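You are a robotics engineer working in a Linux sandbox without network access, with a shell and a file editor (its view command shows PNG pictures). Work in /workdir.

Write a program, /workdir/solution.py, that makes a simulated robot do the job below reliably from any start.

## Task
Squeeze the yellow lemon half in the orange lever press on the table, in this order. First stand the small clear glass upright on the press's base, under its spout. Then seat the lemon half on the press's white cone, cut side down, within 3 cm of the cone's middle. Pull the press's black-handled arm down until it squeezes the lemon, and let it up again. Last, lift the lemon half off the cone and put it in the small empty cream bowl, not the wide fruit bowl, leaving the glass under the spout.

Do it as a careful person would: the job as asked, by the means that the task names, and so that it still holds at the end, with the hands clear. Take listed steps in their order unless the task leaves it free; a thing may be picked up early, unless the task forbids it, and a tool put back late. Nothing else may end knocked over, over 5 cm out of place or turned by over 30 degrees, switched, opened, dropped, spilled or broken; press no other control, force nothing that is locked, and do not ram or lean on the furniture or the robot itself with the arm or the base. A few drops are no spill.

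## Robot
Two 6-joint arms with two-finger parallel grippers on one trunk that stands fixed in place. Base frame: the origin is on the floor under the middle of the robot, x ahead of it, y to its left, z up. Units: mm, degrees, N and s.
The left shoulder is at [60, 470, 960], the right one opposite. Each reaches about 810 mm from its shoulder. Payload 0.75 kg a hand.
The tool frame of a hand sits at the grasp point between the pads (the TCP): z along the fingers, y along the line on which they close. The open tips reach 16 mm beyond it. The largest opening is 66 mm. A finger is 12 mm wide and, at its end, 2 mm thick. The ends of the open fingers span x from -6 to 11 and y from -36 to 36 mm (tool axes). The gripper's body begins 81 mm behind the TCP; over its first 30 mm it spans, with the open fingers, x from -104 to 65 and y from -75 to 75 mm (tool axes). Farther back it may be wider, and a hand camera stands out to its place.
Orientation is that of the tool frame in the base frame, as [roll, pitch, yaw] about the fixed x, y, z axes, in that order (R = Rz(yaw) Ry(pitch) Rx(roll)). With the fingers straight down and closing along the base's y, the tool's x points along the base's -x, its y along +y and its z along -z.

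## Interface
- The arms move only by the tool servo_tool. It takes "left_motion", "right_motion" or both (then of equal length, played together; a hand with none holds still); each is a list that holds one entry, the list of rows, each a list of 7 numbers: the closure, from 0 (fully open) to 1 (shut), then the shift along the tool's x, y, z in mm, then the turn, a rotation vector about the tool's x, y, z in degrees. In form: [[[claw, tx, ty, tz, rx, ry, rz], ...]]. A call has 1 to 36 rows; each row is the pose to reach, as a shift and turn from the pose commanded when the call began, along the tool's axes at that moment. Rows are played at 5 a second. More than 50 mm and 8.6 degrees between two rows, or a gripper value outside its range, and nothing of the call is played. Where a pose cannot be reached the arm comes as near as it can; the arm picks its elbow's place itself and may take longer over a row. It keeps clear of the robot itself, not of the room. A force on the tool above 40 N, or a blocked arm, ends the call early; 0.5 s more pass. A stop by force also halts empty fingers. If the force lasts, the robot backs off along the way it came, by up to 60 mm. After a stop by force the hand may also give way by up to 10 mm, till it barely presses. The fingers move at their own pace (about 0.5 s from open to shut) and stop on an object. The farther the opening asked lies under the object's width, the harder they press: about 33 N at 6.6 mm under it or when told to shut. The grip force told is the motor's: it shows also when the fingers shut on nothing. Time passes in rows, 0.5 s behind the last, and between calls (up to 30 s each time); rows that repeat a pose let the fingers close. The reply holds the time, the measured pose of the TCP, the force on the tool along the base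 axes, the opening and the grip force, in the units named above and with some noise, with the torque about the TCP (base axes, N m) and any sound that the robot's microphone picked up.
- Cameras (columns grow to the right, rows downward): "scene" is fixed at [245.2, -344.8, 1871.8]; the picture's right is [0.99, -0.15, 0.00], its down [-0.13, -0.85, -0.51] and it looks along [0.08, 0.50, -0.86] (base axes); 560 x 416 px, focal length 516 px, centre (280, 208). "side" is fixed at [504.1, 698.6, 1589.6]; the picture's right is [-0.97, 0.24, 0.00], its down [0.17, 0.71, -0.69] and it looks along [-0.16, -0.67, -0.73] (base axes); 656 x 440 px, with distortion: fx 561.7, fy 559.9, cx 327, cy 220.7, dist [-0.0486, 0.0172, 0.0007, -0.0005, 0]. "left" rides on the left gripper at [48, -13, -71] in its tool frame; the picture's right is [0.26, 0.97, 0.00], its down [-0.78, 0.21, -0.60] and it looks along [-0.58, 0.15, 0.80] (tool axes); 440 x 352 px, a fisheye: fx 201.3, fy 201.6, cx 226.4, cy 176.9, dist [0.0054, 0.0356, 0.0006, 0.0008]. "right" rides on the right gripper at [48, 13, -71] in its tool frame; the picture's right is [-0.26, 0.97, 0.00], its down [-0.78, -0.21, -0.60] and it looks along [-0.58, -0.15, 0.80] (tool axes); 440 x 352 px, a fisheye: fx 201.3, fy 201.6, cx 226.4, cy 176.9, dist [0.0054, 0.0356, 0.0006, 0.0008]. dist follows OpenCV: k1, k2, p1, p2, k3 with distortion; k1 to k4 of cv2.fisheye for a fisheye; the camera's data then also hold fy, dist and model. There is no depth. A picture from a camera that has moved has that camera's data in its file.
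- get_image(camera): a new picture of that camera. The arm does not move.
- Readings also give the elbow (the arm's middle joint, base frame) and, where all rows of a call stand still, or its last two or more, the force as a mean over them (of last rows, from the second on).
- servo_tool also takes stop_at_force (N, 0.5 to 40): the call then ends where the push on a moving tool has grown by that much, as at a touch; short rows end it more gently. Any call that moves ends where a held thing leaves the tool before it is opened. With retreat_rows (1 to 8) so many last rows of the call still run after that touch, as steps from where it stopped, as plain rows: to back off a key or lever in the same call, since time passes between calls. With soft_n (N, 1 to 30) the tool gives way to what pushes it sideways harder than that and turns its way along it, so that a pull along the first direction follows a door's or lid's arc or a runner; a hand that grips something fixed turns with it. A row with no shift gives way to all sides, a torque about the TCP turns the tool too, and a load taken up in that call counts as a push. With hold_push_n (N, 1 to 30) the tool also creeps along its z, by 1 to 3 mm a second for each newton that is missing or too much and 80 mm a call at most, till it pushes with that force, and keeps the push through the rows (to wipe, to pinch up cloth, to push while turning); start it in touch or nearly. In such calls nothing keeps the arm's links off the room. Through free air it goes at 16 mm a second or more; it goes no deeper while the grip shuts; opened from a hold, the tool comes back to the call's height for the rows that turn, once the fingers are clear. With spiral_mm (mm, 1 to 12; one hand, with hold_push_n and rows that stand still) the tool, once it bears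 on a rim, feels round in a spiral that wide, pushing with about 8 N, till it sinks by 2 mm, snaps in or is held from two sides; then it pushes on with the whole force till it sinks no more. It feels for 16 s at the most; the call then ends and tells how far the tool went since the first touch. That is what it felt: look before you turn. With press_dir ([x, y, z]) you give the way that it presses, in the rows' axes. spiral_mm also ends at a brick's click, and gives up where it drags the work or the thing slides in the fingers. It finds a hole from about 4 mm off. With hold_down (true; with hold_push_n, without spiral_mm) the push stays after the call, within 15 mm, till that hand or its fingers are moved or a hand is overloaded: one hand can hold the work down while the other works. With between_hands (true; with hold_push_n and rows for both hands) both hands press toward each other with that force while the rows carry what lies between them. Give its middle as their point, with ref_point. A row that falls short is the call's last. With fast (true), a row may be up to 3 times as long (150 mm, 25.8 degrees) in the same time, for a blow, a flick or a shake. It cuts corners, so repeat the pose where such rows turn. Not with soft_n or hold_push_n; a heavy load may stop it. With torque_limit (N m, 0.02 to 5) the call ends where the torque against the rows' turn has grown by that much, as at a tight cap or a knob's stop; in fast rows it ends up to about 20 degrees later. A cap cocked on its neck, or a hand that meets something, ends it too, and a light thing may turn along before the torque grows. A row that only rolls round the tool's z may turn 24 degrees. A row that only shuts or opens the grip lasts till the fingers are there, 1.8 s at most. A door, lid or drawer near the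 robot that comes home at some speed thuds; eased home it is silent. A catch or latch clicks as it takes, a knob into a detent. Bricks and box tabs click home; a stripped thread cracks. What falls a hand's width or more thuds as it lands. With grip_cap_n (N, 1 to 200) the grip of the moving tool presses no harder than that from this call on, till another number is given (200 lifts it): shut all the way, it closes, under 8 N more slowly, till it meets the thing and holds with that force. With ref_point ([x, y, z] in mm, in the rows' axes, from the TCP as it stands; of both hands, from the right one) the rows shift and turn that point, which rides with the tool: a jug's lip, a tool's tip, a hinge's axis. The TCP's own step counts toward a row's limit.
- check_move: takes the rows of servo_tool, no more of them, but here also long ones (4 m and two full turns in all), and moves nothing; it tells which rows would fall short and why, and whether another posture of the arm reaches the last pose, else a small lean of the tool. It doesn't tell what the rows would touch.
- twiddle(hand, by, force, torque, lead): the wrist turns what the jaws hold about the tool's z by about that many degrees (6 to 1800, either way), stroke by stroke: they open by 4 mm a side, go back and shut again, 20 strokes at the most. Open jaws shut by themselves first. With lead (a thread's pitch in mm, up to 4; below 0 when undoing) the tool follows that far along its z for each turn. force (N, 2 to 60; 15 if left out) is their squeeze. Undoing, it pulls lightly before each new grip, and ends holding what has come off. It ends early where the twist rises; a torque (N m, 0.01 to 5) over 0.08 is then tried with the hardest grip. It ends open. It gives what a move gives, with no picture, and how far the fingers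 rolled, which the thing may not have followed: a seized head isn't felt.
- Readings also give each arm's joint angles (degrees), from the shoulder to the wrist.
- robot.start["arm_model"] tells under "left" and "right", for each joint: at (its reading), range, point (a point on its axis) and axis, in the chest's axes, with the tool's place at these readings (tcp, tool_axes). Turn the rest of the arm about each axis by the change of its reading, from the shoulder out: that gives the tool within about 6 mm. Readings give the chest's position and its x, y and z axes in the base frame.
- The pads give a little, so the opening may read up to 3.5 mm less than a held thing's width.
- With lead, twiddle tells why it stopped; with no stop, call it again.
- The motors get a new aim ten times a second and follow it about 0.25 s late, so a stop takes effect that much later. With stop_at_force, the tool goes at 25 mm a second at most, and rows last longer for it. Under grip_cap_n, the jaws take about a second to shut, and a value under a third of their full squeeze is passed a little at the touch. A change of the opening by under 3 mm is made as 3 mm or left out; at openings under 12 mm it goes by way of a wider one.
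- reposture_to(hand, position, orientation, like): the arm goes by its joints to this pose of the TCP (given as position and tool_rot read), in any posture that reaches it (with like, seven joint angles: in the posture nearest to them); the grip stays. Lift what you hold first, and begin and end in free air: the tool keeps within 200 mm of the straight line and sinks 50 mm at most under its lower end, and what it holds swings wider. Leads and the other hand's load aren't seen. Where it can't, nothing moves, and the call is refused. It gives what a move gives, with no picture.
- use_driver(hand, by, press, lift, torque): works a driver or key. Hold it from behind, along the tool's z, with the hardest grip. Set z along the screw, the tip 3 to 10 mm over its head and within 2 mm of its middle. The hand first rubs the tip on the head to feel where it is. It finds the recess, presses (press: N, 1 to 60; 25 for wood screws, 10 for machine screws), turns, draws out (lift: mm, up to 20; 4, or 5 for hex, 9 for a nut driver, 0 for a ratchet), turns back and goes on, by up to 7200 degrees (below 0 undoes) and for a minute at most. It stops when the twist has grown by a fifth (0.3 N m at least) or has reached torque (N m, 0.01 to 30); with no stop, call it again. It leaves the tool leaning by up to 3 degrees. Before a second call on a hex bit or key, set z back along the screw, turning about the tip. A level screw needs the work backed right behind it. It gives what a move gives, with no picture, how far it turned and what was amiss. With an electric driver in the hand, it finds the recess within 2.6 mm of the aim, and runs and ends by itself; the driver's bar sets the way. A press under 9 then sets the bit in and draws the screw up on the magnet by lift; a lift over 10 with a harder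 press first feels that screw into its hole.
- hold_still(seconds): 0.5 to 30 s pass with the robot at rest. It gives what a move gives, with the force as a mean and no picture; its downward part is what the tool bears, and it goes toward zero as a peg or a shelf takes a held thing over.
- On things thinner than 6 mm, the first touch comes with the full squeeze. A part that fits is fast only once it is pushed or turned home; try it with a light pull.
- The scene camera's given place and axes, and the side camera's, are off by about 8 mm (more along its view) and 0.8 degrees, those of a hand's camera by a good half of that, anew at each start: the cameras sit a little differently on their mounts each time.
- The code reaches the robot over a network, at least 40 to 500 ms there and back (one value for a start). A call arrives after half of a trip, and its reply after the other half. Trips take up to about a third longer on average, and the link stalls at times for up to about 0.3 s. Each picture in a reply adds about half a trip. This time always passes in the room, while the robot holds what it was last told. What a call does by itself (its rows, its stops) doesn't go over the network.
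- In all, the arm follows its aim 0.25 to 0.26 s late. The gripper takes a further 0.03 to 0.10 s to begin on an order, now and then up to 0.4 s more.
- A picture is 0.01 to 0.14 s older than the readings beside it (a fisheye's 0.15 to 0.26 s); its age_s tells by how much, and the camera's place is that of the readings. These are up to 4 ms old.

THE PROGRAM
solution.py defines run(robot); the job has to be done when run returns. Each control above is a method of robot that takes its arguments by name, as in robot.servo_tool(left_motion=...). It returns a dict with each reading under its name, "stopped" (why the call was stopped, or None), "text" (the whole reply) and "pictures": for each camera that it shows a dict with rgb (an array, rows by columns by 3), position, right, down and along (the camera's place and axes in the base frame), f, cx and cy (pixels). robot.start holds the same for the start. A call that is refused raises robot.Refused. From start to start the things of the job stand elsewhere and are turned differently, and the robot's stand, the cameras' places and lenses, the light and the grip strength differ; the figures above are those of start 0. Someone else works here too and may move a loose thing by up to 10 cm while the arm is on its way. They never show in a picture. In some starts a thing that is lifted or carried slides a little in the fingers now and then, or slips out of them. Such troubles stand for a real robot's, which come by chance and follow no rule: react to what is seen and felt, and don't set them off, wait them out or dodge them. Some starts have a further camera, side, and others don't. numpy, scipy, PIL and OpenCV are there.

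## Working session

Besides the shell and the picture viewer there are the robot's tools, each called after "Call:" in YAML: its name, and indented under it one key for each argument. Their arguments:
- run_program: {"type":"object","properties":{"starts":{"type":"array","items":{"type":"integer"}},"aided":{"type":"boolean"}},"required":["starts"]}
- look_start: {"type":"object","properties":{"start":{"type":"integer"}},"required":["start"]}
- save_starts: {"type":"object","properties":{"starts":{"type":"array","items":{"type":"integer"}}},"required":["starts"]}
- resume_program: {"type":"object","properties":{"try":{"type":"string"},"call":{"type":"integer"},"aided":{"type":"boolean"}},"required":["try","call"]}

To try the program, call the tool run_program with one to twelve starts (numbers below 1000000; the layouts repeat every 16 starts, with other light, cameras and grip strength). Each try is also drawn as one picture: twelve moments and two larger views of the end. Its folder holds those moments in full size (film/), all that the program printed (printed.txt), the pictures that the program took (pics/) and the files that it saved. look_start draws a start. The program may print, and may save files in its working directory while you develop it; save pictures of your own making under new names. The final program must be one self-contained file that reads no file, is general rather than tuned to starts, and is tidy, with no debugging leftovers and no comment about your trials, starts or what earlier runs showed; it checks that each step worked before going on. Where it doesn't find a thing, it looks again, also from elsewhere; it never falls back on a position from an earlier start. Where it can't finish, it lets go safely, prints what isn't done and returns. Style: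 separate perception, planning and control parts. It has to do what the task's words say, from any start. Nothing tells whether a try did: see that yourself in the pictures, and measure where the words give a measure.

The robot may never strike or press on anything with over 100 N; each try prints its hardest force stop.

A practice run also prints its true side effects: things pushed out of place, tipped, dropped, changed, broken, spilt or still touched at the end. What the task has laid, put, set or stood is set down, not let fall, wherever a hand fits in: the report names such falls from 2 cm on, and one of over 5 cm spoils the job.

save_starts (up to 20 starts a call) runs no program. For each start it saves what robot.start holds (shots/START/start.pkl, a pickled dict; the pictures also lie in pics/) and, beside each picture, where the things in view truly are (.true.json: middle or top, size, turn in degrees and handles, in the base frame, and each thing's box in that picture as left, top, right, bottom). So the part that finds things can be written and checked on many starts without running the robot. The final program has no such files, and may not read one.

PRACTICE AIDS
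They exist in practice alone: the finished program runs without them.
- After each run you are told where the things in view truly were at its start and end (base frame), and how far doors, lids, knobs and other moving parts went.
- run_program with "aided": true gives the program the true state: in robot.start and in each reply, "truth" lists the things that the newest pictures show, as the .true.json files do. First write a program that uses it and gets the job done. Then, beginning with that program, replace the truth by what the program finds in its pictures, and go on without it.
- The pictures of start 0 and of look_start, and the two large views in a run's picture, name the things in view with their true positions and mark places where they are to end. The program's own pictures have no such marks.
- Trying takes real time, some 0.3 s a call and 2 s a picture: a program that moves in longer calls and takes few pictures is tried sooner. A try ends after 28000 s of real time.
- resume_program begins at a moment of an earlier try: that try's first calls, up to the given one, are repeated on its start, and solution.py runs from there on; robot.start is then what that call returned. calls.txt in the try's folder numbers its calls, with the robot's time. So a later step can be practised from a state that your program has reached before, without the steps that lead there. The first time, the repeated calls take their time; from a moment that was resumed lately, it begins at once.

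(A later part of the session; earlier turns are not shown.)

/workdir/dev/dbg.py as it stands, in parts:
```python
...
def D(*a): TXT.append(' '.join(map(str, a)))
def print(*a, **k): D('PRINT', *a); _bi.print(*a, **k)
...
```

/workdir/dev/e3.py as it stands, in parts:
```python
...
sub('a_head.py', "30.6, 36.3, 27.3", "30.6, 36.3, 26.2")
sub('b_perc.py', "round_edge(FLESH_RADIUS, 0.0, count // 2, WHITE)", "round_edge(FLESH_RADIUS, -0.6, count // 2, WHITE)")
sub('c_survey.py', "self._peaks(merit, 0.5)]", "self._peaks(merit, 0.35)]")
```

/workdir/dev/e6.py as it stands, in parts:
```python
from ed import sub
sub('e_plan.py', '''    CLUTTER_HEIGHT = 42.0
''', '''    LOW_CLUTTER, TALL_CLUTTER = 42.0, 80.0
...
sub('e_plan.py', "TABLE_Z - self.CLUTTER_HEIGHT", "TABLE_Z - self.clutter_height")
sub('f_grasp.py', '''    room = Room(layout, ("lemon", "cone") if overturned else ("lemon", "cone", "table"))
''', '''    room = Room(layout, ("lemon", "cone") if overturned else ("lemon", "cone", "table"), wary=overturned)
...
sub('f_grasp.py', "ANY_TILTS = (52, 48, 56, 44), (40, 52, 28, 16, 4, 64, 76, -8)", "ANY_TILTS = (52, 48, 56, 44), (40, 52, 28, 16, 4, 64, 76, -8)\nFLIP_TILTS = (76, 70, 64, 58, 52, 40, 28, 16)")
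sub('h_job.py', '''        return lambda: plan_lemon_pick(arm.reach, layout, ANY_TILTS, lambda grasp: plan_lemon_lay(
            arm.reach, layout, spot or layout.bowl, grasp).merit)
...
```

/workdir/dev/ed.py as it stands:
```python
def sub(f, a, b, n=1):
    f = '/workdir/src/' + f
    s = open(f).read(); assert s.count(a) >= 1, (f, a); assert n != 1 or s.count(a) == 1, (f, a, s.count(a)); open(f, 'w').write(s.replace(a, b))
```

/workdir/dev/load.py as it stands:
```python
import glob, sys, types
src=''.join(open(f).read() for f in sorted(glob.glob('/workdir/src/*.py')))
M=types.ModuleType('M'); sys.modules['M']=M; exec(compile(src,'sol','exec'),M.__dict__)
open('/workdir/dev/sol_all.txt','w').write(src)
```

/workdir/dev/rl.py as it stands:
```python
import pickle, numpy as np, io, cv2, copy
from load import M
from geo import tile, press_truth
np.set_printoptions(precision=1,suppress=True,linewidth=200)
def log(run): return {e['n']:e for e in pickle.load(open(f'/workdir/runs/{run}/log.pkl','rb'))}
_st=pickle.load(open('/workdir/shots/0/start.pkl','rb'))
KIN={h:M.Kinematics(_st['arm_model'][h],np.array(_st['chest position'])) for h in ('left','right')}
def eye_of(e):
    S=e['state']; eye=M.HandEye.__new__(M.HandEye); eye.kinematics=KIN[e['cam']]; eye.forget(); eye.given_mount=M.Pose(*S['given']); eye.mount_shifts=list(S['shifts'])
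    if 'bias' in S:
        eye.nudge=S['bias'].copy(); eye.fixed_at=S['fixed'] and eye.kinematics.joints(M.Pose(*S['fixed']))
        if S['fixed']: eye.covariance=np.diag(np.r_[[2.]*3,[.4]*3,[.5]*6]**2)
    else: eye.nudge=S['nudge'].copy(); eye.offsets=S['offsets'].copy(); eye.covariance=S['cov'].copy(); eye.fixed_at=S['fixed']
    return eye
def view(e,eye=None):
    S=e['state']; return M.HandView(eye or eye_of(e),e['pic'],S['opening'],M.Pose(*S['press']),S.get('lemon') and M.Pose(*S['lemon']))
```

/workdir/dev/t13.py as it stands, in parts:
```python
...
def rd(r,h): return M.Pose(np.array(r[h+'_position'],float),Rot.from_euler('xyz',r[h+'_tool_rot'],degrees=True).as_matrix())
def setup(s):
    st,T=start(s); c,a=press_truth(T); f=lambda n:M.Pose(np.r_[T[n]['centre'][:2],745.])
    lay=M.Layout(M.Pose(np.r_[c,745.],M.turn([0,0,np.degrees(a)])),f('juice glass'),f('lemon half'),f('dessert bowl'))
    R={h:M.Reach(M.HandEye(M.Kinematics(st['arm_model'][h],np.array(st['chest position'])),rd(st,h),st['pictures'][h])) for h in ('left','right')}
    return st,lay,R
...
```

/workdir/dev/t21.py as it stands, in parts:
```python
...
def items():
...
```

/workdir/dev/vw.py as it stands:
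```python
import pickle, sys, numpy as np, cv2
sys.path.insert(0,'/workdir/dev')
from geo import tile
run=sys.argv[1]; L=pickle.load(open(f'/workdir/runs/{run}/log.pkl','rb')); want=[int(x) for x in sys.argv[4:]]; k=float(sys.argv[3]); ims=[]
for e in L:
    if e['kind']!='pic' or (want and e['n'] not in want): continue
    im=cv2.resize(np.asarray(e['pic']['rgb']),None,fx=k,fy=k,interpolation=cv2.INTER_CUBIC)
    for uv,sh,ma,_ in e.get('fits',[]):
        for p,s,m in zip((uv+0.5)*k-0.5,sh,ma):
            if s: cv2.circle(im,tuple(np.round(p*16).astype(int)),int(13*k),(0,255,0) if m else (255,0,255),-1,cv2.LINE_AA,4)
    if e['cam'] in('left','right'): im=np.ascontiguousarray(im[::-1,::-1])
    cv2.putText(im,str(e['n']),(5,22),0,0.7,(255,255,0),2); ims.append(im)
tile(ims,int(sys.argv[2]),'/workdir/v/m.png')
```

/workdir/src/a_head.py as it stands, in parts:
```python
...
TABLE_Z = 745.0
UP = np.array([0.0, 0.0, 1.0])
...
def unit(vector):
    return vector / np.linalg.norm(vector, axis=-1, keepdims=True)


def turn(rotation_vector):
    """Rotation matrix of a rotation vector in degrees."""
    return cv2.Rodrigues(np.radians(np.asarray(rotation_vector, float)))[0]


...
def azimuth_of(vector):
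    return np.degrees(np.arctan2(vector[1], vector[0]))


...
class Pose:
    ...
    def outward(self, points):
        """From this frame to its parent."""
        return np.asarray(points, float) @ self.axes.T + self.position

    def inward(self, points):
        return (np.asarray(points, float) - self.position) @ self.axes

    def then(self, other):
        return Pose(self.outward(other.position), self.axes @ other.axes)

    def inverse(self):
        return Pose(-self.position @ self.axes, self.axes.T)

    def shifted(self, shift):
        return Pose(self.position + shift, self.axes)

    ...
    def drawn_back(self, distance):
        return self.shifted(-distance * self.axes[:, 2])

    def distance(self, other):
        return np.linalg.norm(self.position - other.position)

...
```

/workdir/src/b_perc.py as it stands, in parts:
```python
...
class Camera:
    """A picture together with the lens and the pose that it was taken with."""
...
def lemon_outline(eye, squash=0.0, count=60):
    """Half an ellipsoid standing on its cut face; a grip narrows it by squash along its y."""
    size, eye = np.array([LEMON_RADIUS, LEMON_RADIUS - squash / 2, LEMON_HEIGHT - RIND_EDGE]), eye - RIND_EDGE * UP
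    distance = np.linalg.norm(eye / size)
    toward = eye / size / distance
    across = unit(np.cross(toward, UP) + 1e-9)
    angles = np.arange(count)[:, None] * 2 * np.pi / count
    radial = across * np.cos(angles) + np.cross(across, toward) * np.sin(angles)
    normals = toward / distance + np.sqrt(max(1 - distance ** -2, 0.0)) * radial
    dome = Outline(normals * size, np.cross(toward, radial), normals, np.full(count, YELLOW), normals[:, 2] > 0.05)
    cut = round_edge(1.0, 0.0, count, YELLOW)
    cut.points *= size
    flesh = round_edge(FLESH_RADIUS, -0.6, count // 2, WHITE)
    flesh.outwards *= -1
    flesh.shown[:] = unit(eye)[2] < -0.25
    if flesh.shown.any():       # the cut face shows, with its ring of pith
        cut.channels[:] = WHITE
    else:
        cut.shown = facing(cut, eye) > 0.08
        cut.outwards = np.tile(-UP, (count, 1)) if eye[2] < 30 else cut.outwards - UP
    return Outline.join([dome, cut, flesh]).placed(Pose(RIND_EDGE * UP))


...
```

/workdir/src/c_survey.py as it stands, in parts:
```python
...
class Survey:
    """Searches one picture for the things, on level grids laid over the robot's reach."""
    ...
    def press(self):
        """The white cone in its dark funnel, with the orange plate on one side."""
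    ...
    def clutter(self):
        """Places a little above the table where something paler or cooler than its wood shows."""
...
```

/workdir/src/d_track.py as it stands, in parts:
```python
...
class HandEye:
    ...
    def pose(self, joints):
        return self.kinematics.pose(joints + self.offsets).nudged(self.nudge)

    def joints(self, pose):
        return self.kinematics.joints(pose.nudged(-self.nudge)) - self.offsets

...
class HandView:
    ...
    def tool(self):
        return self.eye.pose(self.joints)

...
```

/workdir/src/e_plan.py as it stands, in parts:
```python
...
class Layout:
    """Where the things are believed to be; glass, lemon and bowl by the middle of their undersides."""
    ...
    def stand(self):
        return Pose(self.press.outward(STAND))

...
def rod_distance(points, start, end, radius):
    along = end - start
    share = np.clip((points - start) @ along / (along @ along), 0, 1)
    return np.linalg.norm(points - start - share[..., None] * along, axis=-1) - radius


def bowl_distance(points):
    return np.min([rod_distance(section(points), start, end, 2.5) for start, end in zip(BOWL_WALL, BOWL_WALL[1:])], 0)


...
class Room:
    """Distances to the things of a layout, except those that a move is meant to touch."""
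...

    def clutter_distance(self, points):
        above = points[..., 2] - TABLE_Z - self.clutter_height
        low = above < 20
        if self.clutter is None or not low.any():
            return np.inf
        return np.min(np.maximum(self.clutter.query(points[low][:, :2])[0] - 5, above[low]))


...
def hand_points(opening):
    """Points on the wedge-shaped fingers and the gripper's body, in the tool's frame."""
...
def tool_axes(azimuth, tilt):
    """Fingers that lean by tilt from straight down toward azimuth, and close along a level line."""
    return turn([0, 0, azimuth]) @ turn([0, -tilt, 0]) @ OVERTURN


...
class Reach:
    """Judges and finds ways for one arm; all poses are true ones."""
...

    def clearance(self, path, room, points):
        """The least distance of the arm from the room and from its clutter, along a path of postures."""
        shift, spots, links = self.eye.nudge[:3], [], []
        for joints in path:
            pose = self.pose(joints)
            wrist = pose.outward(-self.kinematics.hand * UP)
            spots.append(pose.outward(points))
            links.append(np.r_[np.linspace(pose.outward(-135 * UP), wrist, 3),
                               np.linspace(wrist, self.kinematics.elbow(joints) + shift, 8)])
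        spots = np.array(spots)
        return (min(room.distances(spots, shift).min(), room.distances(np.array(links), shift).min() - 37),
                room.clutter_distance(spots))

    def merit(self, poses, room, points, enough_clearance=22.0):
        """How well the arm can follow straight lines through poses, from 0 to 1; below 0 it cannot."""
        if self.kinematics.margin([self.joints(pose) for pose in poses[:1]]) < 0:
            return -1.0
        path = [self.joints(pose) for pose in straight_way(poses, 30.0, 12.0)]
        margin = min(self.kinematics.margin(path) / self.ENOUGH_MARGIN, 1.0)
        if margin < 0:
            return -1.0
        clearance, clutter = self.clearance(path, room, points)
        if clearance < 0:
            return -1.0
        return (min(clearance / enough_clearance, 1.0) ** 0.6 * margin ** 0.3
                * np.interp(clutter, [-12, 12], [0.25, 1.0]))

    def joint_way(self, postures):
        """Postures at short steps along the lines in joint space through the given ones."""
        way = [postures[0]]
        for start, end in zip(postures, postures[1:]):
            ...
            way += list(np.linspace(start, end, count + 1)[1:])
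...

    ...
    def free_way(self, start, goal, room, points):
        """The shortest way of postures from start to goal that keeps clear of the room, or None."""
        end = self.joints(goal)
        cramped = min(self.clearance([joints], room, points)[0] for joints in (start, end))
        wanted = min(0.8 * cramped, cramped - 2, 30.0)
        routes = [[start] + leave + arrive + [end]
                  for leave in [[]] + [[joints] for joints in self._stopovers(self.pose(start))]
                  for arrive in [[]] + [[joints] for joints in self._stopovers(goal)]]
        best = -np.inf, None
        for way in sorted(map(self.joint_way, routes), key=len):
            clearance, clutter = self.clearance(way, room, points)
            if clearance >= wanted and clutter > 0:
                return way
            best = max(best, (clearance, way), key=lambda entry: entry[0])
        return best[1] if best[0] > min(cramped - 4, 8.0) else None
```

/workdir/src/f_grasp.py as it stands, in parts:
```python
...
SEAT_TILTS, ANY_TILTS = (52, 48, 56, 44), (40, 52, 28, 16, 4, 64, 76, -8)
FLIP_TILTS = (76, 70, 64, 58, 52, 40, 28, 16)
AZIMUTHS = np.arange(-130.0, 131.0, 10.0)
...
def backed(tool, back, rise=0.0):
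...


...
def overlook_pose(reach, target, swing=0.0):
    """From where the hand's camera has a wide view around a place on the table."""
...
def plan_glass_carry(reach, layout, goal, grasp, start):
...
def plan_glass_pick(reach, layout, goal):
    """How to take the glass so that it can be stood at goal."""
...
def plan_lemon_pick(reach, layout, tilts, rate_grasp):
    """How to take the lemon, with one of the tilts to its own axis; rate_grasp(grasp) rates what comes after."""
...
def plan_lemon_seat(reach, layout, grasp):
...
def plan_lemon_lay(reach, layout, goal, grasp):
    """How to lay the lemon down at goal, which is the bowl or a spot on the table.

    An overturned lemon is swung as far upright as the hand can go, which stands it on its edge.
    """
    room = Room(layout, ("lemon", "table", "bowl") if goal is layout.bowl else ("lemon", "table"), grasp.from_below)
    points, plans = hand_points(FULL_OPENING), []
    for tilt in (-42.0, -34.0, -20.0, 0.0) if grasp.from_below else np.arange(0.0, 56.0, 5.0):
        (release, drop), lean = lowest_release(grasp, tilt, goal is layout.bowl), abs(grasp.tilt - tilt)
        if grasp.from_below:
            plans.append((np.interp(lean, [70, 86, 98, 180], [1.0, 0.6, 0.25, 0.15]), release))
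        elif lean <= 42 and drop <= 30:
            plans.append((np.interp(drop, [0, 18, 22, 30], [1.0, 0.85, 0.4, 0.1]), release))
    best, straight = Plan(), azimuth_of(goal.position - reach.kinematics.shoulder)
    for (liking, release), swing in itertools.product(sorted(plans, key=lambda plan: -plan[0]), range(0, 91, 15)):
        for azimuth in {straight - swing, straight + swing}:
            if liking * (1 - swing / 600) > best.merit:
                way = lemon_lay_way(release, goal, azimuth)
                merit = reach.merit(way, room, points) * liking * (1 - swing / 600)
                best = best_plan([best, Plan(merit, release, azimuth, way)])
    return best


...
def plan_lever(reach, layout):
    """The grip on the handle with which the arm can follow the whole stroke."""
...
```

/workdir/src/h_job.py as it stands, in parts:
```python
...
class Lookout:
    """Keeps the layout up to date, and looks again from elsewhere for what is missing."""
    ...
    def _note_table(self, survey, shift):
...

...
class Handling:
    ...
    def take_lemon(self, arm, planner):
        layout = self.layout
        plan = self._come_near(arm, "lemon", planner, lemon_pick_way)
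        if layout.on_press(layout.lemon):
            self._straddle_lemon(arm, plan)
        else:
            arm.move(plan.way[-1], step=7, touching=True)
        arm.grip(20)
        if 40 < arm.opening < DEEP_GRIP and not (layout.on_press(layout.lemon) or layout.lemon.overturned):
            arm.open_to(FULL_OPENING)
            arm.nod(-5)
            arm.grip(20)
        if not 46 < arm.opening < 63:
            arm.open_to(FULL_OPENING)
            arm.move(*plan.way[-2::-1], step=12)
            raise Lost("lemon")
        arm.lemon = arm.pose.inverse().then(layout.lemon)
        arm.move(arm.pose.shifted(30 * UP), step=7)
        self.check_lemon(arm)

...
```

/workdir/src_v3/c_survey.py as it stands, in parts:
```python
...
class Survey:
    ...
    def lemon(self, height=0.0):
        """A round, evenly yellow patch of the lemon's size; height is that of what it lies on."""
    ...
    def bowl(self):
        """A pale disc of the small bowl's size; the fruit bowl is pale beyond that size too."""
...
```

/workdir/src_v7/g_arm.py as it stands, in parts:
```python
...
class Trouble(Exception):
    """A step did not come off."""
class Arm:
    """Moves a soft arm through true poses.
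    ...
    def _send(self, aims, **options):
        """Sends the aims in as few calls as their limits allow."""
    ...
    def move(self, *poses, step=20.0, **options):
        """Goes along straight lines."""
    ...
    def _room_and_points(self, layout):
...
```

```bash
cd /workdir; cat > dev/t46.py <<'EOF'
from rl import *
import sys
L=log(sys.argv[1]); prev={}
for n,e in L.items():
    if e['kind']!='pic': continue
    for k in e['fresh']:
        t=e['truth'][k]; c=np.array(t.get('centre') or t.get('top'))
        if k in ('lemon half',) or 'block' in k or 'crayon' in k or k=='apple': continue
        if k not in prev or np.linalg.norm(c-prev[k][0])>2.5:
            if k in prev or k in('juice glass','citrus press'): print(n,k,c,t.get('yaw'),t.get('tilt'),'since',prev.get(k,(0,0))[1])
            prev[k]=[c,n]
        prev[k][1]=n
EOF
cd dev; python3 t46.py 024_start7; cd ..; sed -n '/#26 /,/#33 /p' runs/024_start7/dbg.txt | cut -c1-170
```

```text
2 citrus press [451. 200. 858.] -90.0 0 since 0
2 juice glass [383. 177. 792.] 157.0 87 since 0
15 carrot baby food jar [334. 605. 781.] -92.0 11 since 13
15 carrot baby food jar lid [337. 600. 811.] -92.0 11 since 13
18 carrot baby food jar [332. 612. 778.] -94.0 0 since 15
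18 carrot baby food jar lid [332. 612. 808.] -94.0 0 since 15
21 carrot baby food jar [326. 629. 778.] -95.0 0 since 18
21 carrot baby food jar lid [326. 629. 808.] -95.0 0 since 18
30 citrus press [445. 189. 858.] -83.0 0 since 27
30 juice spout stand [368. 180. 760.] -83.0 None since 27
30 juice glass [378. 158. 792.] 164.0 87 since 27
30 citrus press cord [610. 213. 760.] None None since 27
30 reamer cone [484. 194. 914.] None None since 27
30 citrus press arm [ 521.  198. 1098.] None None since 27
  #26 t=210.8 l take_lemon.move r6 p=[313.4, 450.4, 800.1] F=[6.7, 3.9, -13.4] w=52.8 gf=18.8  EXTRA stops so far: 3, the hardest at 46 N
  #27 view press=True 28/28 new=[ 0.  -0.4  0.   0.   0.2 -0. ] tool=[306.8 452.8 807.2]
     lemon_pose x1 40/88 None | true [318.0, 439.0, 794.0] tilt 155
     lemon_pose x1 40/88 None | true [318.0, 439.0, 794.0] tilt 155
PLAN plan_lemon_lay 0.20 tilt -0 y -0 az -54
  #28 t=219.7 l lay_lemon.travel r36 p=[266.0, 69.3, 928.4] F=[-8.2, 15.4, -2.4] w=52.8 gf=17.9  EXTRA stops so far: 3, the hardest at 46 N
  #29 t=221.9 l lay_lemon.travel r8 p=[275.6, 13.2, 893.4] F=[-6.6, 11.9, 1.8] w=52.8 gf=18.4  EXTRA stops so far: 3, the hardest at 46 N
  #30 view press=False 12/16 new=[0. 0. 0. 0. 0. 0.] tool=[266.6  25.8 895.1]
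     lemon_pose x1 75/86 held [-5.7  0.6 -1. ] lean f/l [-42.7  -0.8] vs cone f/l/u [  18.3 -276.5  -60.2] | true [274.0, 27.0, 882.0] tilt 137 err [ 16.2 -31.5   0.7]
  #31 t=225.4 l lay_lemon.move r10 p=[377.9, 30.6, 838.9] F=[-6.5, 7.3, 2.9] w=52.8 gf=17.8  EXTRA stops so far: 3, the hardest at 46 N
  #32 t=228.1 l lay_lemon.move r10 p=[379.7, 29.4, 779.1] F=[-3.1, 4.7, 2.8] w=52.8 gf=18.0  EXTRA stops so far: 3, the hardest at 46 N
  #33 t=229.9 l lay_lemon.grip r6 p=[378.9, 30.2, 777.0] F=[0.5, 0.2, 4.2] w=54.3 gf=4.7  EXTRA stops so far: 3, the hardest at 46 N
```

View /workdir/runs/024_start7/film.png

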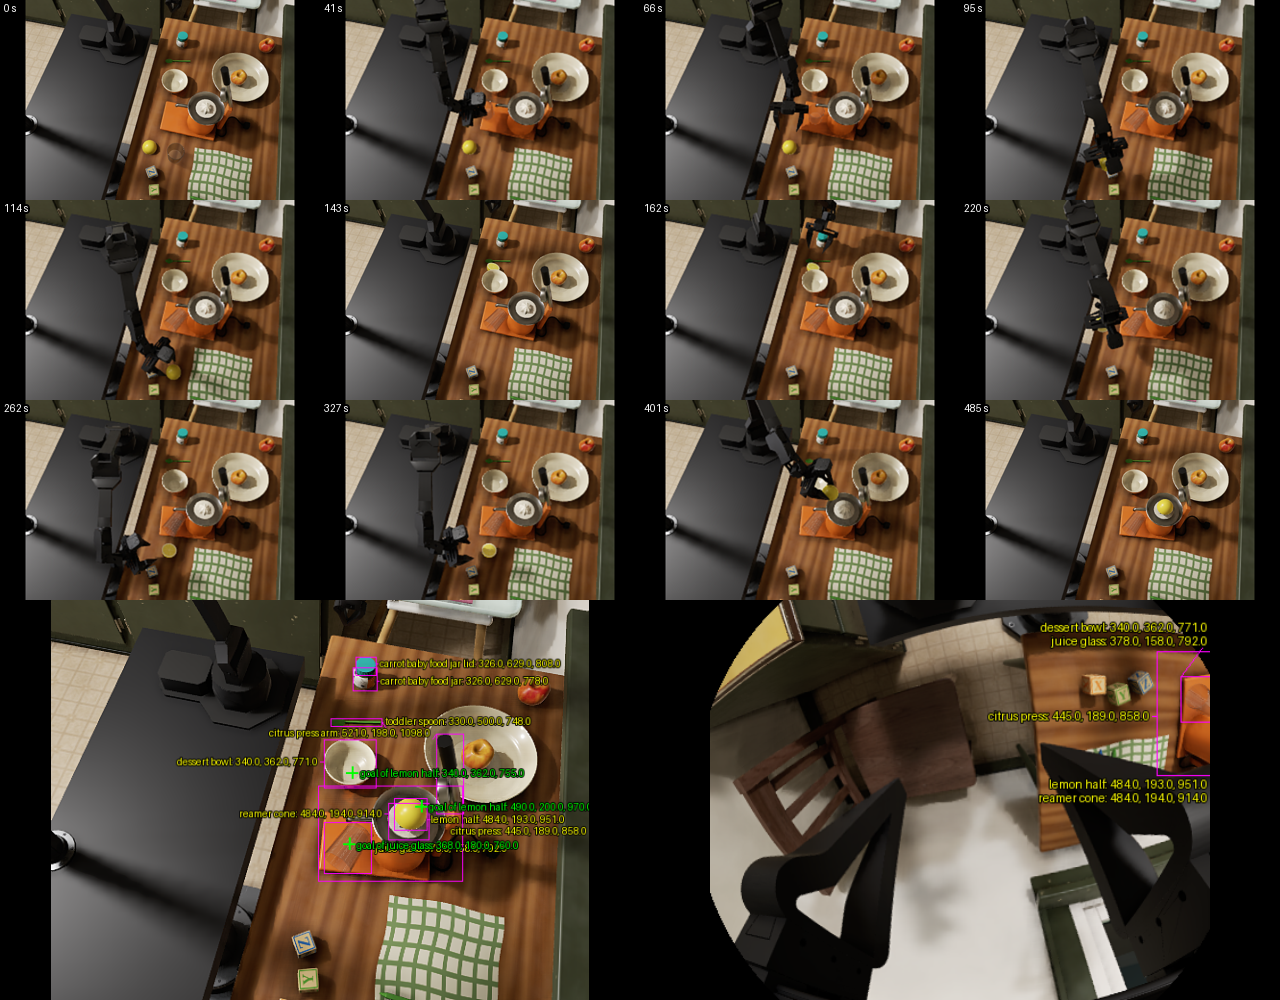

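```bash
cd /workdir/dev; cat > t47.py <<'EOF'
from rl import *
L=log('024_start7'); e=L[27]; v=view(e); eye=v.eye; reach=M.Reach(eye)
lay=M.Layout(M.Pose(*e['state']['press'])); lay.glass=lay.stand
T=e['truth']; lay.bowl=M.Pose(np.array([333.,366,745]))
room=M.Room(lay,('lemon',)); held=M.Pose(*e['state']['lemon'])
pts=np.r_[M.hand_points(53),held.outward(M.LEMON_POINTS)]
aim=v.read
for n in (28,29):
    for row in L[n]['args']['left_motion'][0][::2]:
        p=aim.then(M.Pose(np.array(row[1:4]),M.turn(row[4:]))); q=eye.kinematics.joints(p); w=eye.pose(q)
        print(n,w.position,q,'clear %.0f'%reach.clearance([q],room,pts)[0], 'spout %.0f'%M.rod_distance(lay.press.inward(w.outward(pts)),M.SPOUT_ROOT,M.SPOUT_TIP,7.5).min(),'bowl %.0f'%M.bowl_distance(lay.bowl.inward(w.outward(pts))).min())
    row=L[n]['args']['left_motion'][0][-1]; aim=aim.then(M.Pose(np.array(row[1:4]),M.turn(row[4:])))
EOF
python3 t47.py; cd ..; python3 dev/vw.py 024_start7 3 1.2 42 46 27
```

```text
28 [309.2 454.2 820.9] [ 32.3  51.3 122.5 -54.2  69.5 143.9] clear 9 spout 225 bowl 9
28 [310.3 454.1 849. ] [ 32.2  57.  122.9 -53.   72.6 139.5] clear 32 spout 219 bowl 32
28 [308.4 452.9 876.3] [ 32.1  62.7 123.4 -51.8  75.8 135.1] clear 56 spout 215 bowl 56
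28 [314.3 438.7 867.8] [ 26.2  59.9 119.2 -48.8  76.2 126.4] clear 43 spout 201 bowl 43
28 [319.8 423.1 866.7] [ 20.3  59.3 115.7 -45.9  76.6 117.7] clear 40 spout 184 bowl 40
28 [325.1 406.3 866.1] [ 14.4  58.7 112.2 -43.   77.  109. ] clear 41 spout 166 bowl 41
28 [330.  388.2 866.1] [  8.5  58.1 108.7 -40.2  77.4 100.4] clear 45 spout 147 bowl 45
28 [334.3 368.5 866.7] [  2.5  57.6 105.2 -37.3  77.7  91.8] clear 47 spout 128 bowl 47
28 [337.7 347.1 868.1] [ -3.4  57.1 101.8 -34.5  78.1  83.2] clear 50 spout 107 bowl 50
28 [339.9 324.  870.3] [ -9.3  56.6  98.3 -31.7  78.4  74.6] clear 33 spout 85 bowl 45
28 [340.6 299.3 873.3] [-15.2  56.1  94.8 -28.9  78.6  66. ] clear 25 spout 62 bowl 47
28 [339.3 272.8 877.4] [-21.   55.7  91.4 -26.2  78.9  57.4] clear -4 spout 42 bowl 57
28 [335.6 244.9 882.4] [-26.9  55.3  87.9 -23.4  79.1  48.8] clear -4 spout 27 bowl 76
28 [329.2 215.7 888.6] [-32.8  55.   84.5 -20.6  79.3  40.1] clear -4 spout 7 bowl 99
28 [319.6 185.5 896. ] [-38.7  54.6  81.1 -17.9  79.4  31.5] clear -1 spout -1 bowl 127
28 [306.6 154.8 904.5] [-44.6  54.3  77.7 -15.1  79.6  22.8] clear 21 spout 21 bowl 158
28 [289.8 124.  914.4] [-50.5  54.   74.3 -12.4  79.7  14.1] clear 54 spout 56 bowl 191
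28 [269.   93.7 925.4] [-56.4  53.8  70.9  -9.6  79.8   5.4] clear 89 spout 95 bowl 225
29 [244.3  64.5 937.8] [-62.3  53.5  67.5  -6.8  79.9  -3.3] clear 87 spout 135 bowl 261
29 [215.4  36.9 951.4] [-68.2  53.3  64.1  -4.   80.  -12.1] clear 87 spout 178 bowl 297
29 [224.9  20.6 938.2] [-68.4  50.5  61.9  -2.6  77.1 -14.2] clear 78 spout 178 bowl 301
29 [270.3  23.1 896.2] [-63.5  45.   61.   -2.5  72.9  -9.1] clear 76 spout 139 bowl 271
```

View /workdir/v/m.png

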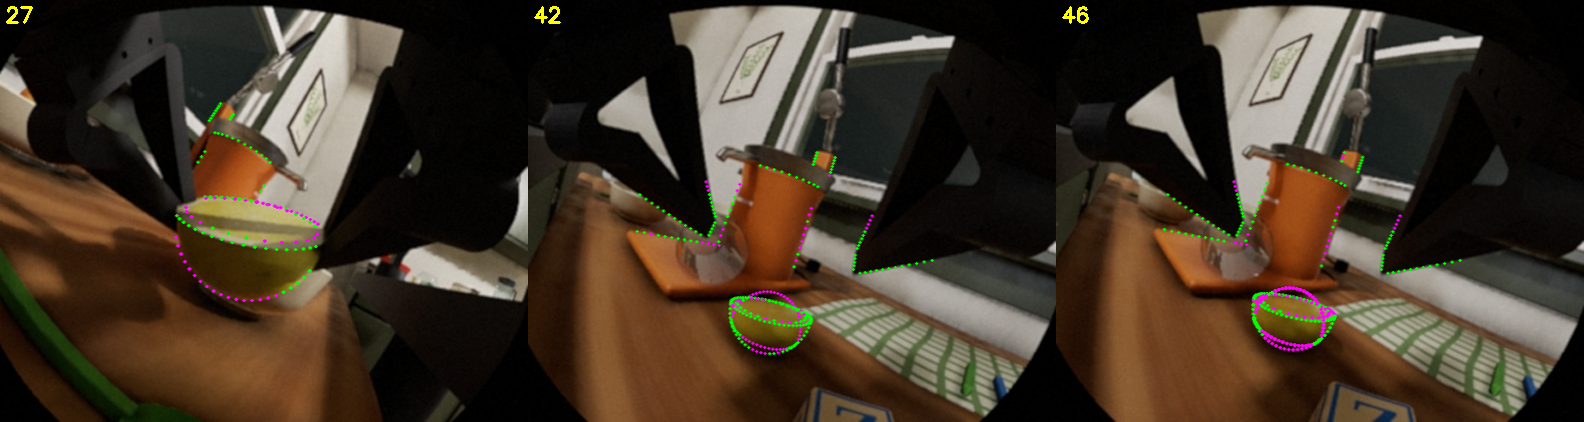

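```bash
cd /workdir/dev; cat > e8.py <<'EOF'
from ed import sub
sub('e_plan.py', '''    def clutter_distance(self, points):
        above = points[..., 2] - TABLE_Z - self.clutter_height
        low = above < 20
        if self.clutter is None or not low.any():
            return np.inf
        return np.min(np.maximum(self.clutter.query(points[low][:, :2])[0] - 5, above[low]))
''', '''    def clutter_distances(self, points):
        above = points[..., 2] - TABLE_Z - self.clutter_height
        distances, low = np.full(above.shape, np.inf), above < 20
        if self.clutter is not None:
            distances[low] = np.maximum(self.clutter.query(points[low][:, :2])[0] - 5, above[low])
        return distances
''')
sub('e_plan.py', '''    def clearance(self, path, room, points):
        """The least distance of the arm from the room and from its clutter, along a path of postures."""
''', '''    def clearances(self, path, room, points):
        """The distances of the arm from the room and from its clutter, at each of a path of postures."""
''')
sub('e_plan.py', '''        return (min(room.distances(spots, shift).min(), room.distances(np.array(links), shift).min() - 37),
                room.clutter_distance(spots))
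''', '''        return (np.minimum(room.distances(spots, shift).min(1), room.distances(np.array(links), shift).min(1) - 37),
                room.clutter_distances(spots).min(1))
''')
sub('e_plan.py', "        clearance, clutter = self.clearance(path, room, points)\n        if clearance < 0:", "        clearance, clutter = np.min(self.clearances(path, room, points), 1)\n        if clearance < 0:")
sub('e_plan.py', '''        """The shortest way of postures from start to goal that keeps clear of the room, or None."""
        end = self.joints(goal)
        cramped = min(self.clearance([joints], room, points)[0] for joints in (start, end))
        wanted = min(0.8 * cramped, cramped - 2, 30.0)
        routes = [[start] + leave + arrive + [end]
''', '''        """The shortest way of postures from start to goal that keeps clear of the room, or None.

        It may be cramped only near an end that is cramped itself.
        """
        routes = [[start] + leave + arrive + [self.joints(goal)]
''')
sub('e_plan.py', '''            clearance, clutter = self.clearance(way, room, points)
            if clearance >= wanted and clutter > 0:
                return way
            best = max(best, (clearance, way), key=lambda entry: entry[0])
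        return best[1] if best[0] > min(cramped - 4, 8.0) else None
''', '''            solid, clutter = self.clearances(way, room, points)
            clearances, places = np.minimum(solid, clutter + 25), np.array([self.pose(q).position for q in way])
            wanted = np.min([min(0.8 * clearances[end], clearances[end] - 2)
                             + 0.15 * np.linalg.norm(places - places[end], axis=1) for end in (0, -1)], 0)
            spare = np.min(clearances - np.minimum(wanted, 30))
            if spare >= 0:
                return way
            if spare > best[0] and np.all(clearances > np.minimum(wanted - 4, 10)):
                best = spare, way
        return best[1]
''')
sub('f_grasp.py', "[1.0, 0.6, 0.25, 0.15]", "[1.0, 0.75, 0.5, 0.4]")
sub('f_grasp.py', "FLIP_TILTS = (76, 70, 64, 58, 52, 40, 28, 16)", "FLIP_TILTS = (76, 70, 64, 58, 52, 40, 28, 16, 4, -8, -20)")
sub('b_perc.py', '''    flesh.shown[:] = unit(eye)[2] < -0.25
    if flesh.shown.any():       # the cut face shows, with its ring of pith
''', '''    flesh.shown[:] = unit(eye)[2] < -0.45
    if unit(eye)[2] < -0.25:        # the cut face shows, with its ring of pith
''')
EOF
PYTHONPATH=. python3 e8.py; grep -n "clearance(\|clutter_distance(" ../src/* *.py | grep -v "^e[0-9]" | head; cat t13.py | head -40
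```

```text
t14.py:5:    return round(r.kinematics.margin(path)),{n:round(c) for n in ALL if n not in ign and (c:=r.clearance(path,M.Room(lay,[a for a in ALL if a!=n]),pts)[0])<24}
t28.py:8:        rm=M.Room(room.layout,[x for x in names if x!=n]); best=min(best,(r.clearance(path,rm,pts)[0],n))
t47.py:11:        print(n,w.position,q,'clear %.0f'%reach.clearance([q],room,pts)[0], 'spout %.0f'%M.rod_distance(lay.press.inward(w.outward(pts)),M.SPOUT_ROOT,M.SPOUT_TIP,7.5).min(),'bowl %.0f'%M.bowl_distance(lay.bowl.inward(w.outward(pts))).min())
from geo import start, tile, Rot, press_truth
import numpy as np, pickle, sys, time
from load import M
np.set_printoptions(precision=0,suppress=True,linewidth=200)
def rd(r,h): return M.Pose(np.array(r[h+'_position'],float),Rot.from_euler('xyz',r[h+'_tool_rot'],degrees=True).as_matrix())
def setup(s):
    st,T=start(s); c,a=press_truth(T); f=lambda n:M.Pose(np.r_[T[n]['centre'][:2],745.])
    lay=M.Layout(M.Pose(np.r_[c,745.],M.turn([0,0,np.degrees(a)])),f('juice glass'),f('lemon half'),f('dessert bowl'))
    R={h:M.Reach(M.HandEye(M.Kinematics(st['arm_model'][h],np.array(st['chest position'])),rd(st,h),st['pictures'][h])) for h in ('left','right')}
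    return st,lay,R
if __name__=='__main__':
  for s in map(int,sys.argv[1:]):
    st,lay,R=setup(s); t=time.time(); o=f'{s}'
    for h in R:
        p=M.plan_glass_pick(R[h],lay,lay.stand)
        if p.merit>0: c=M.plan_glass_carry(R[h],lay,lay.stand,p.grasp,p.way[-1]); o+=f' {h[0]} {p.merit:.2f} t{p.grasp.tilt:.0f} s{np.sign(p.grasp.tool.position[1]):.0f} az{p.azimuth:.0f}>{c.azimuth:.0f} z{c.way[0].position[2]:.0f}'
        if p.merit>.4: break
    o+=f' [{time.time()-t:.1f}s]'; lay.glass=lay.stand; r=R['left']
    p=M.plan_lemon_pick(r,lay,M.Job.SEAT_TILTS,lambda g:M.plan_lemon_seat(r,lay,g).merit)
    if p.merit>0: c=M.plan_lemon_seat(r,lay,p.grasp); o+=f' | lemon {p.merit:.2f} t{p.grasp.tilt:.0f} az{p.azimuth:.0f}>{c.azimuth:.0f} ({c.merit:.2f})'
    lay.lemon=lay.cone; p=M.plan_lever(r,lay); o+=f' | lever {p.merit:.2f} [{time.time()-t:.1f}s]'
    p=M.plan_lemon_pick(r,lay,M.Job.ANY_TILTS,lambda g:M.plan_lemon_lay(r,lay,lay.bowl,g).merit)
    if p.merit>0: c=M.plan_lemon_lay(r,lay,lay.bowl,p.grasp); o+=f' | off {p.merit:.2f} t{p.grasp.tilt:.0f} az{p.azimuth:.0f} bowl {c.merit:.2f} t{c.grasp.tilt:.0f} drop {M.lowest_release(p.grasp,c.grasp.tilt,True)[1]}'
    print(o,f'[{time.time()-t:.1f}s]',flush=True)
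```

```bash
cd /workdir/dev; cat > t48.py <<'EOF'
from t13 import *
for s in map(int,sys.argv[1:]):
    st,lay,R=setup(s); r=R['left']; o=f'{s}:'; t=time.time()
    sv=M.Survey(M.Camera(st['pictures']['scene'])); lk=M.Lookout(None,[]); lk.layout=lay; pr=sv.press(); lk._note_table(sv,lay.press.position-pr.position)
    def go(name,a,b,held=None):
        global o
        room,pts=(M.Room(lay),M.hand_points(66)) if held is None else (M.Room(lay,('lemon',)),np.r_[M.hand_points(57),held.outward(M.LEMON_POINTS)])
        w=r.free_way(r.joints(a),b,room,pts)
        if w is None: o+=f' {name} NONE'; return
        c,cl=r.clearances(w,room,pts); o+=f' {name} {len(w)}/{len(r.joint_way([w[0],w[-1]]))} c{c[0]:.0f},{c.min():.0f},{c[-1]:.0f}'+(f' cl{cl.min():.0f}' if cl.min()<5 else '')+' |'
    home=rd(st,'left'); ov=M.overlook_pose(r,lay.press.position); go('ov',home,ov)
    p=M.plan_glass_pick(r,lay,lay.stand); here=ov
    if p.merit>0:
        go('glass',ov,p.way[0]); c=M.plan_glass_carry(r,lay,lay.stand,p.grasp,p.way[-1]); here=M.backed(c.way[-1].drawn_back(60),40,25)
    lay.glass=lay.stand
    p=M.plan_lemon_pick(r,lay,M.SEAT_TILTS,lambda g:M.plan_lemon_seat(r,lay,g).merit)
    if p.merit>0:
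        go('lemon',here,p.way[0]); c=M.plan_lemon_seat(r,lay,p.grasp); go('seat',p.way[-1].shifted(30*M.UP),c.way[0],p.grasp.tool.inverse()); here=M.backed(c.way[-1],70,46)
    lay.lemon=lay.cone; og=M.overlook_pose(r,lay.stand.position); go('og',here,og)
    p=M.plan_lever(r,lay); go('lever',og,p.way[0]); here=p.way[0]
    p=M.plan_lemon_pick(r,lay,M.ANY_TILTS,lambda g:M.plan_lemon_lay(r,lay,lay.bowl,g).merit); go('off',here,p.way[0])
    c=M.plan_lemon_lay(r,lay,lay.bowl,p.grasp); go('bowl',p.way[-1].shifted(30*M.UP),c.way[0],p.grasp.tool.inverse())
    lay.lemon=lay.bowl; go('og',c.way[0],og); go('home',og,home)
    print(o,f'[{time.time()-t:.0f}s]',flush=True)
EOF
(python3 t48.py 0 1 2 3 4 5 6 7 > /tmp/a.txt &  python3 t48.py 8 9 10 11 12 13 14 15 > /tmp/b.txt; wait); cat /tmp/a.txt /tmp/b.txt
```

```text
0: ov 15/15 c321,150,150 | glass 19/19 c150,39,56 | og 16/16 c53,53,183 | lever 19/17 c183,33,39 | off 25/15 c39,33,41 | bowl 11/9 c4,4,38 | og 15/15 c44,44,183 | home 18/18 c183,183,321 | [9s]
1: ov 13/13 c307,151,151 | glass 20/20 c151,45,56 | lemon 36/33 c53,27,27 | seat 30/29 c30,30,56 | og 14/14 c43,43,187 | lever 21/20 c187,39,39 | off 25/15 c39,34,41 | bowl 15/12 c4,4,91 | og 11/11 c100,100,187 | home 15/15 c187,187,307 | [11s]
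2: ov 12/12 c325,151,151 | glass 14/14 c151,52,56 | lemon 31/30 c53,32,32 | seat 29/26 c30,30,56 | og 13/13 c43,43,206 | lever 18/17 c206,38,42 | off 22/16 c42,37,41 | bowl 17/16 c4,4,91 | og 8/8 c100,100,206 | home 14/14 c206,206,325 | [10s]
3: ov 13/13 c325,151,151 | glass 21/21 c151,56,56 | lemon 36/33 c53,26,26 | seat 32/29 c24,24,56 | og 14/14 c43,43,192 | lever 23/22 c192,32,43 | off 26/17 c43,31,41 | bowl 15/15 c4,4,91 | og 9/9 c100,100,192 | home 16/16 c192,192,325 | [11s]
4: ov 14/14 c326,151,151 | glass 16/16 c151,44,56 | lemon 28/27 c53,27,27 | seat 23/21 c30,30,56 | og 15/15 c42,42,187 | lever 22/21 c187,31,43 | off 26/17 c43,32,41 | bowl 15/15 c3,3,66 | og 8/8 c65,65,187 | home 17/17 c187,187,326 | [11s]
5: ov 14/14 c326,151,151 | glass 17/17 c151,41,56 | lemon 26/25 c53,40,40 | seat 21/17 c24,24,56 | og 13/13 c42,42,189 | lever 21/20 c189,33,43 | off 23/17 c43,31,41 | bowl 13/11 c4,4,60 | og 13/13 c68,68,189 | home 17/17 c189,189,326 | [8s]
6: ov 16/16 c326,150,150 | lemon 17/17 c150,47,49 | seat 20/18 c30,30,56 | og 13/13 c42,42,186 | lever 19/18 c186,31,43 | off 24/18 c43,31,41 | bowl 17/15 c4,4,91 | og 10/10 c100,100,186 | home 18/18 c186,186,326 | [4s]
7: ov 12/12 c236,144,151 | glass 24/24 c151,56,56 | lemon 36/36 c53,19,19 | seat 33/31 c12,12,56 | og 17/17 c42,42,183 | lever 21/21 c183,34,39 | off 27/17 c39,34,41 | bowl 14/10 c4,4,84 | og 12/12 c83,83,183 | home 15/15 c183,183,236 | [12s]
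8: ov 13/13 c306,151,151 | glass 17/17 c151,56,56 | lemon 33/33 c53,29,29 | seat 32/31 c30,30,56 | og 14/14 c43,43,187 | lever 21/20 c187,39,39 | off 25/15 c39,34,41 | bowl 12/10 c4,4,57 | og 14/14 c63,63,187 | home 15/15 c187,187,306 | [11s]
9: ov 14/14 c326,151,151 | glass 17/16 c151,56,56 | lemon 34/33 c53,32,32 | seat 29/28 c11,11,56 | og 13/13 c42,42,189 | lever 21/20 c189,33,43 | off 23/17 c43,31,41 | bowl 17/17 c4,4,68 | og 7/7 c67,67,189 | home 17/17 c189,189,326 | [6s]
10: ov 12/12 c325,151,151 | glass 15/15 c151,56,56 | lemon 31/31 c53,35,35 | seat 30/27 c30,30,56 | og 13/13 c43,43,206 | lever 17/16 c206,39,42 | off 21/16 c42,38,41 | bowl 15/13 c4,4,91 | og 11/11 c93,93,206 | home 14/14 c206,206,325 | [8s]
11: ov 14/14 c326,151,151 | glass 17/17 c151,52,52 | lemon 6/6 c53,46,59 | seat 15/14 c30,30,56 | og 16/16 c42,42,189 | lever 21/20 c189,33,43 | off 23/17 c43,31,41 | bowl 10/8 c4,4,32 | og 15/15 c37,37,189 | home 17/17 c189,189,326 | [4s]
12: ov 14/14 c325,151,151 | glass 14/14 c151,33,56 | lemon 5/5 c53,29,29 | seat 19/17 c30,30,56 | og 13/13 c42,42,189 | lever 21/20 c189,33,43 | off 23/17 c43,31,41 | bowl 17/17 c4,4,63 | og 7/7 c62,62,189 | home 17/17 c189,189,325 | [8s]
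13: ov 13/13 c307,151,151 | glass 20/20 c151,54,56 | lemon 35/33 c53,26,26 | seat 29/28 c23,23,56 | og 15/15 c42,42,187 | lever 21/20 c187,39,39 | off 25/15 c39,34,41 | bowl 12/10 c4,4,58 | og 14/14 c66,66,187 | home 15/15 c187,187,307 | [10s]
14: ov 10/10 c273,153,153 | glass 17/17 c153,56,56 | lemon 34/33 c53,23,23 | seat 32/29 c30,30,56 | og 15/15 c43,43,198 | lever 23/22 c198,36,36 | off 20/15 c36,36,41 | bowl 13/12 c4,4,91 | og 11/11 c100,100,198 | home 10/10 c198,198,273 | [9s]
15: ov 13/13 c307,151,151 | glass 20/20 c151,46,56 | lemon 32/32 c53,39,40 | seat 30/29 c22,22,56 | og 16/16 c42,42,187 | lever 21/20 c187,39,39 | off 25/15 c39,34,41 | bowl 15/13 c4,4,90 | og 10/10 c89,89,187 | home 15/15 c187,187,307 | [11s]
```

```bash
cd /workdir/dev; cat > t49.py <<'EOF'
from t13 import *
ALL=['table','platform','plate','body','funnel','cone','spout','post','lever','glass','bowl']
for s in (0,3,10):
    st,lay,R=setup(s); r=R['left']; lay.glass=lay.stand; lay.lemon=lay.cone
    p=M.plan_lemon_pick(r,lay,M.ANY_TILTS,lambda g:M.plan_lemon_lay(r,lay,lay.bowl,g).merit)
    for up in (0,15,30):
        pose=p.way[-1].shifted(up*M.UP); o=f'{s} t{p.grasp.tilt:.0f} az{p.azimuth} up{up}'
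        for nm,pts in (('hand',M.hand_points(57)),('lemon',p.grasp.tool.inverse().outward(M.LEMON_POINTS))):
            for n in ALL:
                d=M.Room(lay,[a for a in ALL if a!=n]+['lemon']).distances(pose.outward(pts))
                if d.min()<20: o+=f' {nm}-{n} {d.min():.0f} {pts[d.argmin()]}'
        print(o)
EOF
python3 t49.py
```

```text
0 t40 az0.0 up0 hand-cone 11 [  7. -28.  16.] hand-lever 12 [-112.   -8.  -93.] lemon-cone 15 [-10.  22.  25.]
0 t40 az0.0 up15 hand-lever 8 [-112.   -8.  -93.]
0 t40 az0.0 up30 hand-lever 4 [-112.   -8.  -93.]
3 t40 az0.0 up0 hand-cone 11 [  7. -28.  16.] hand-lever 12 [-112.   -8.  -93.] lemon-cone 15 [-10.  22.  25.]
3 t40 az0.0 up15 hand-lever 8 [-112.   -8.  -93.]
3 t40 az0.0 up30 hand-lever 4 [-112.   -8.  -93.]
10 t40 az5.0 up0 hand-cone 11 [ 7. 28. 16.] hand-lever 12 [-112.    8.  -93.] lemon-cone 15 [-17.   0.  31.]
10 t40 az5.0 up15 hand-lever 8 [-112.    8.  -93.]
10 t40 az5.0 up30 hand-lever 4 [-112.    8.  -93.]
```

```bash
cd /workdir/dev; cat > e9.py <<'EOF'
from ed import sub
sub('h_job.py', "        arm.move(arm.pose.shifted(30 * UP), step=7)\n", "        arm.move(backed(arm.pose, 0, 14), backed(arm.pose, 10, 30), step=7)\n")
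EOF
PYTHONPATH=. python3 e9.py; cat > sab.py <<'EOF'
# development only: drops the lemon once during a carry, to practise the recovery
_travel = Arm.travel; _DROPS = []
def _travel2(self, goal, layout):
    if self.lemon is not None and not _DROPS and not self.lemon.overturned is None:
        rng = np.random.default_rng(int(abs(layout.press.position[0] * 1000)) % 100000)
        way = self.reach.free_way(self.joints, goal, *self._room_and_points(layout))
        spots = [s for s in layout.free_spots if Room(layout, ('table', 'lemon')).distances(s.position[None] + 15 * UP)[0] > 55 and np.linalg.norm((s.position - self.kinematics.shoulder)[:2]) < 600]
        spots.sort(key=lambda s: s.distance(layout.press))
        for k in rng.permutation(min(len(spots), 40)):
            pose = Pose(spots[k].position + 110 * UP, tool_axes(azimuth_of(spots[k].position - self.kinematics.shoulder) + rng.uniform(-30, 30), -70))
            if self.reach.merit([pose], *self._room_and_points(layout)) > 0.7:
                _DROPS.append(1); D('SABOTAGE', pose.position); _travel(self, pose, layout)
                self.closure = 0.3; held = self.lemon; self.closure = 0.0; self._send([self.aim] * 4); self.closure = 1.0; self._send([self.aim] * 4)
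                raise Trouble('sabotage')
    _travel(self, goal, layout)
Arm.travel = _travel2
EOF
cd ..; ./mk.sh dev/sab.py
```

```text
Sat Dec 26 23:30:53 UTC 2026
```

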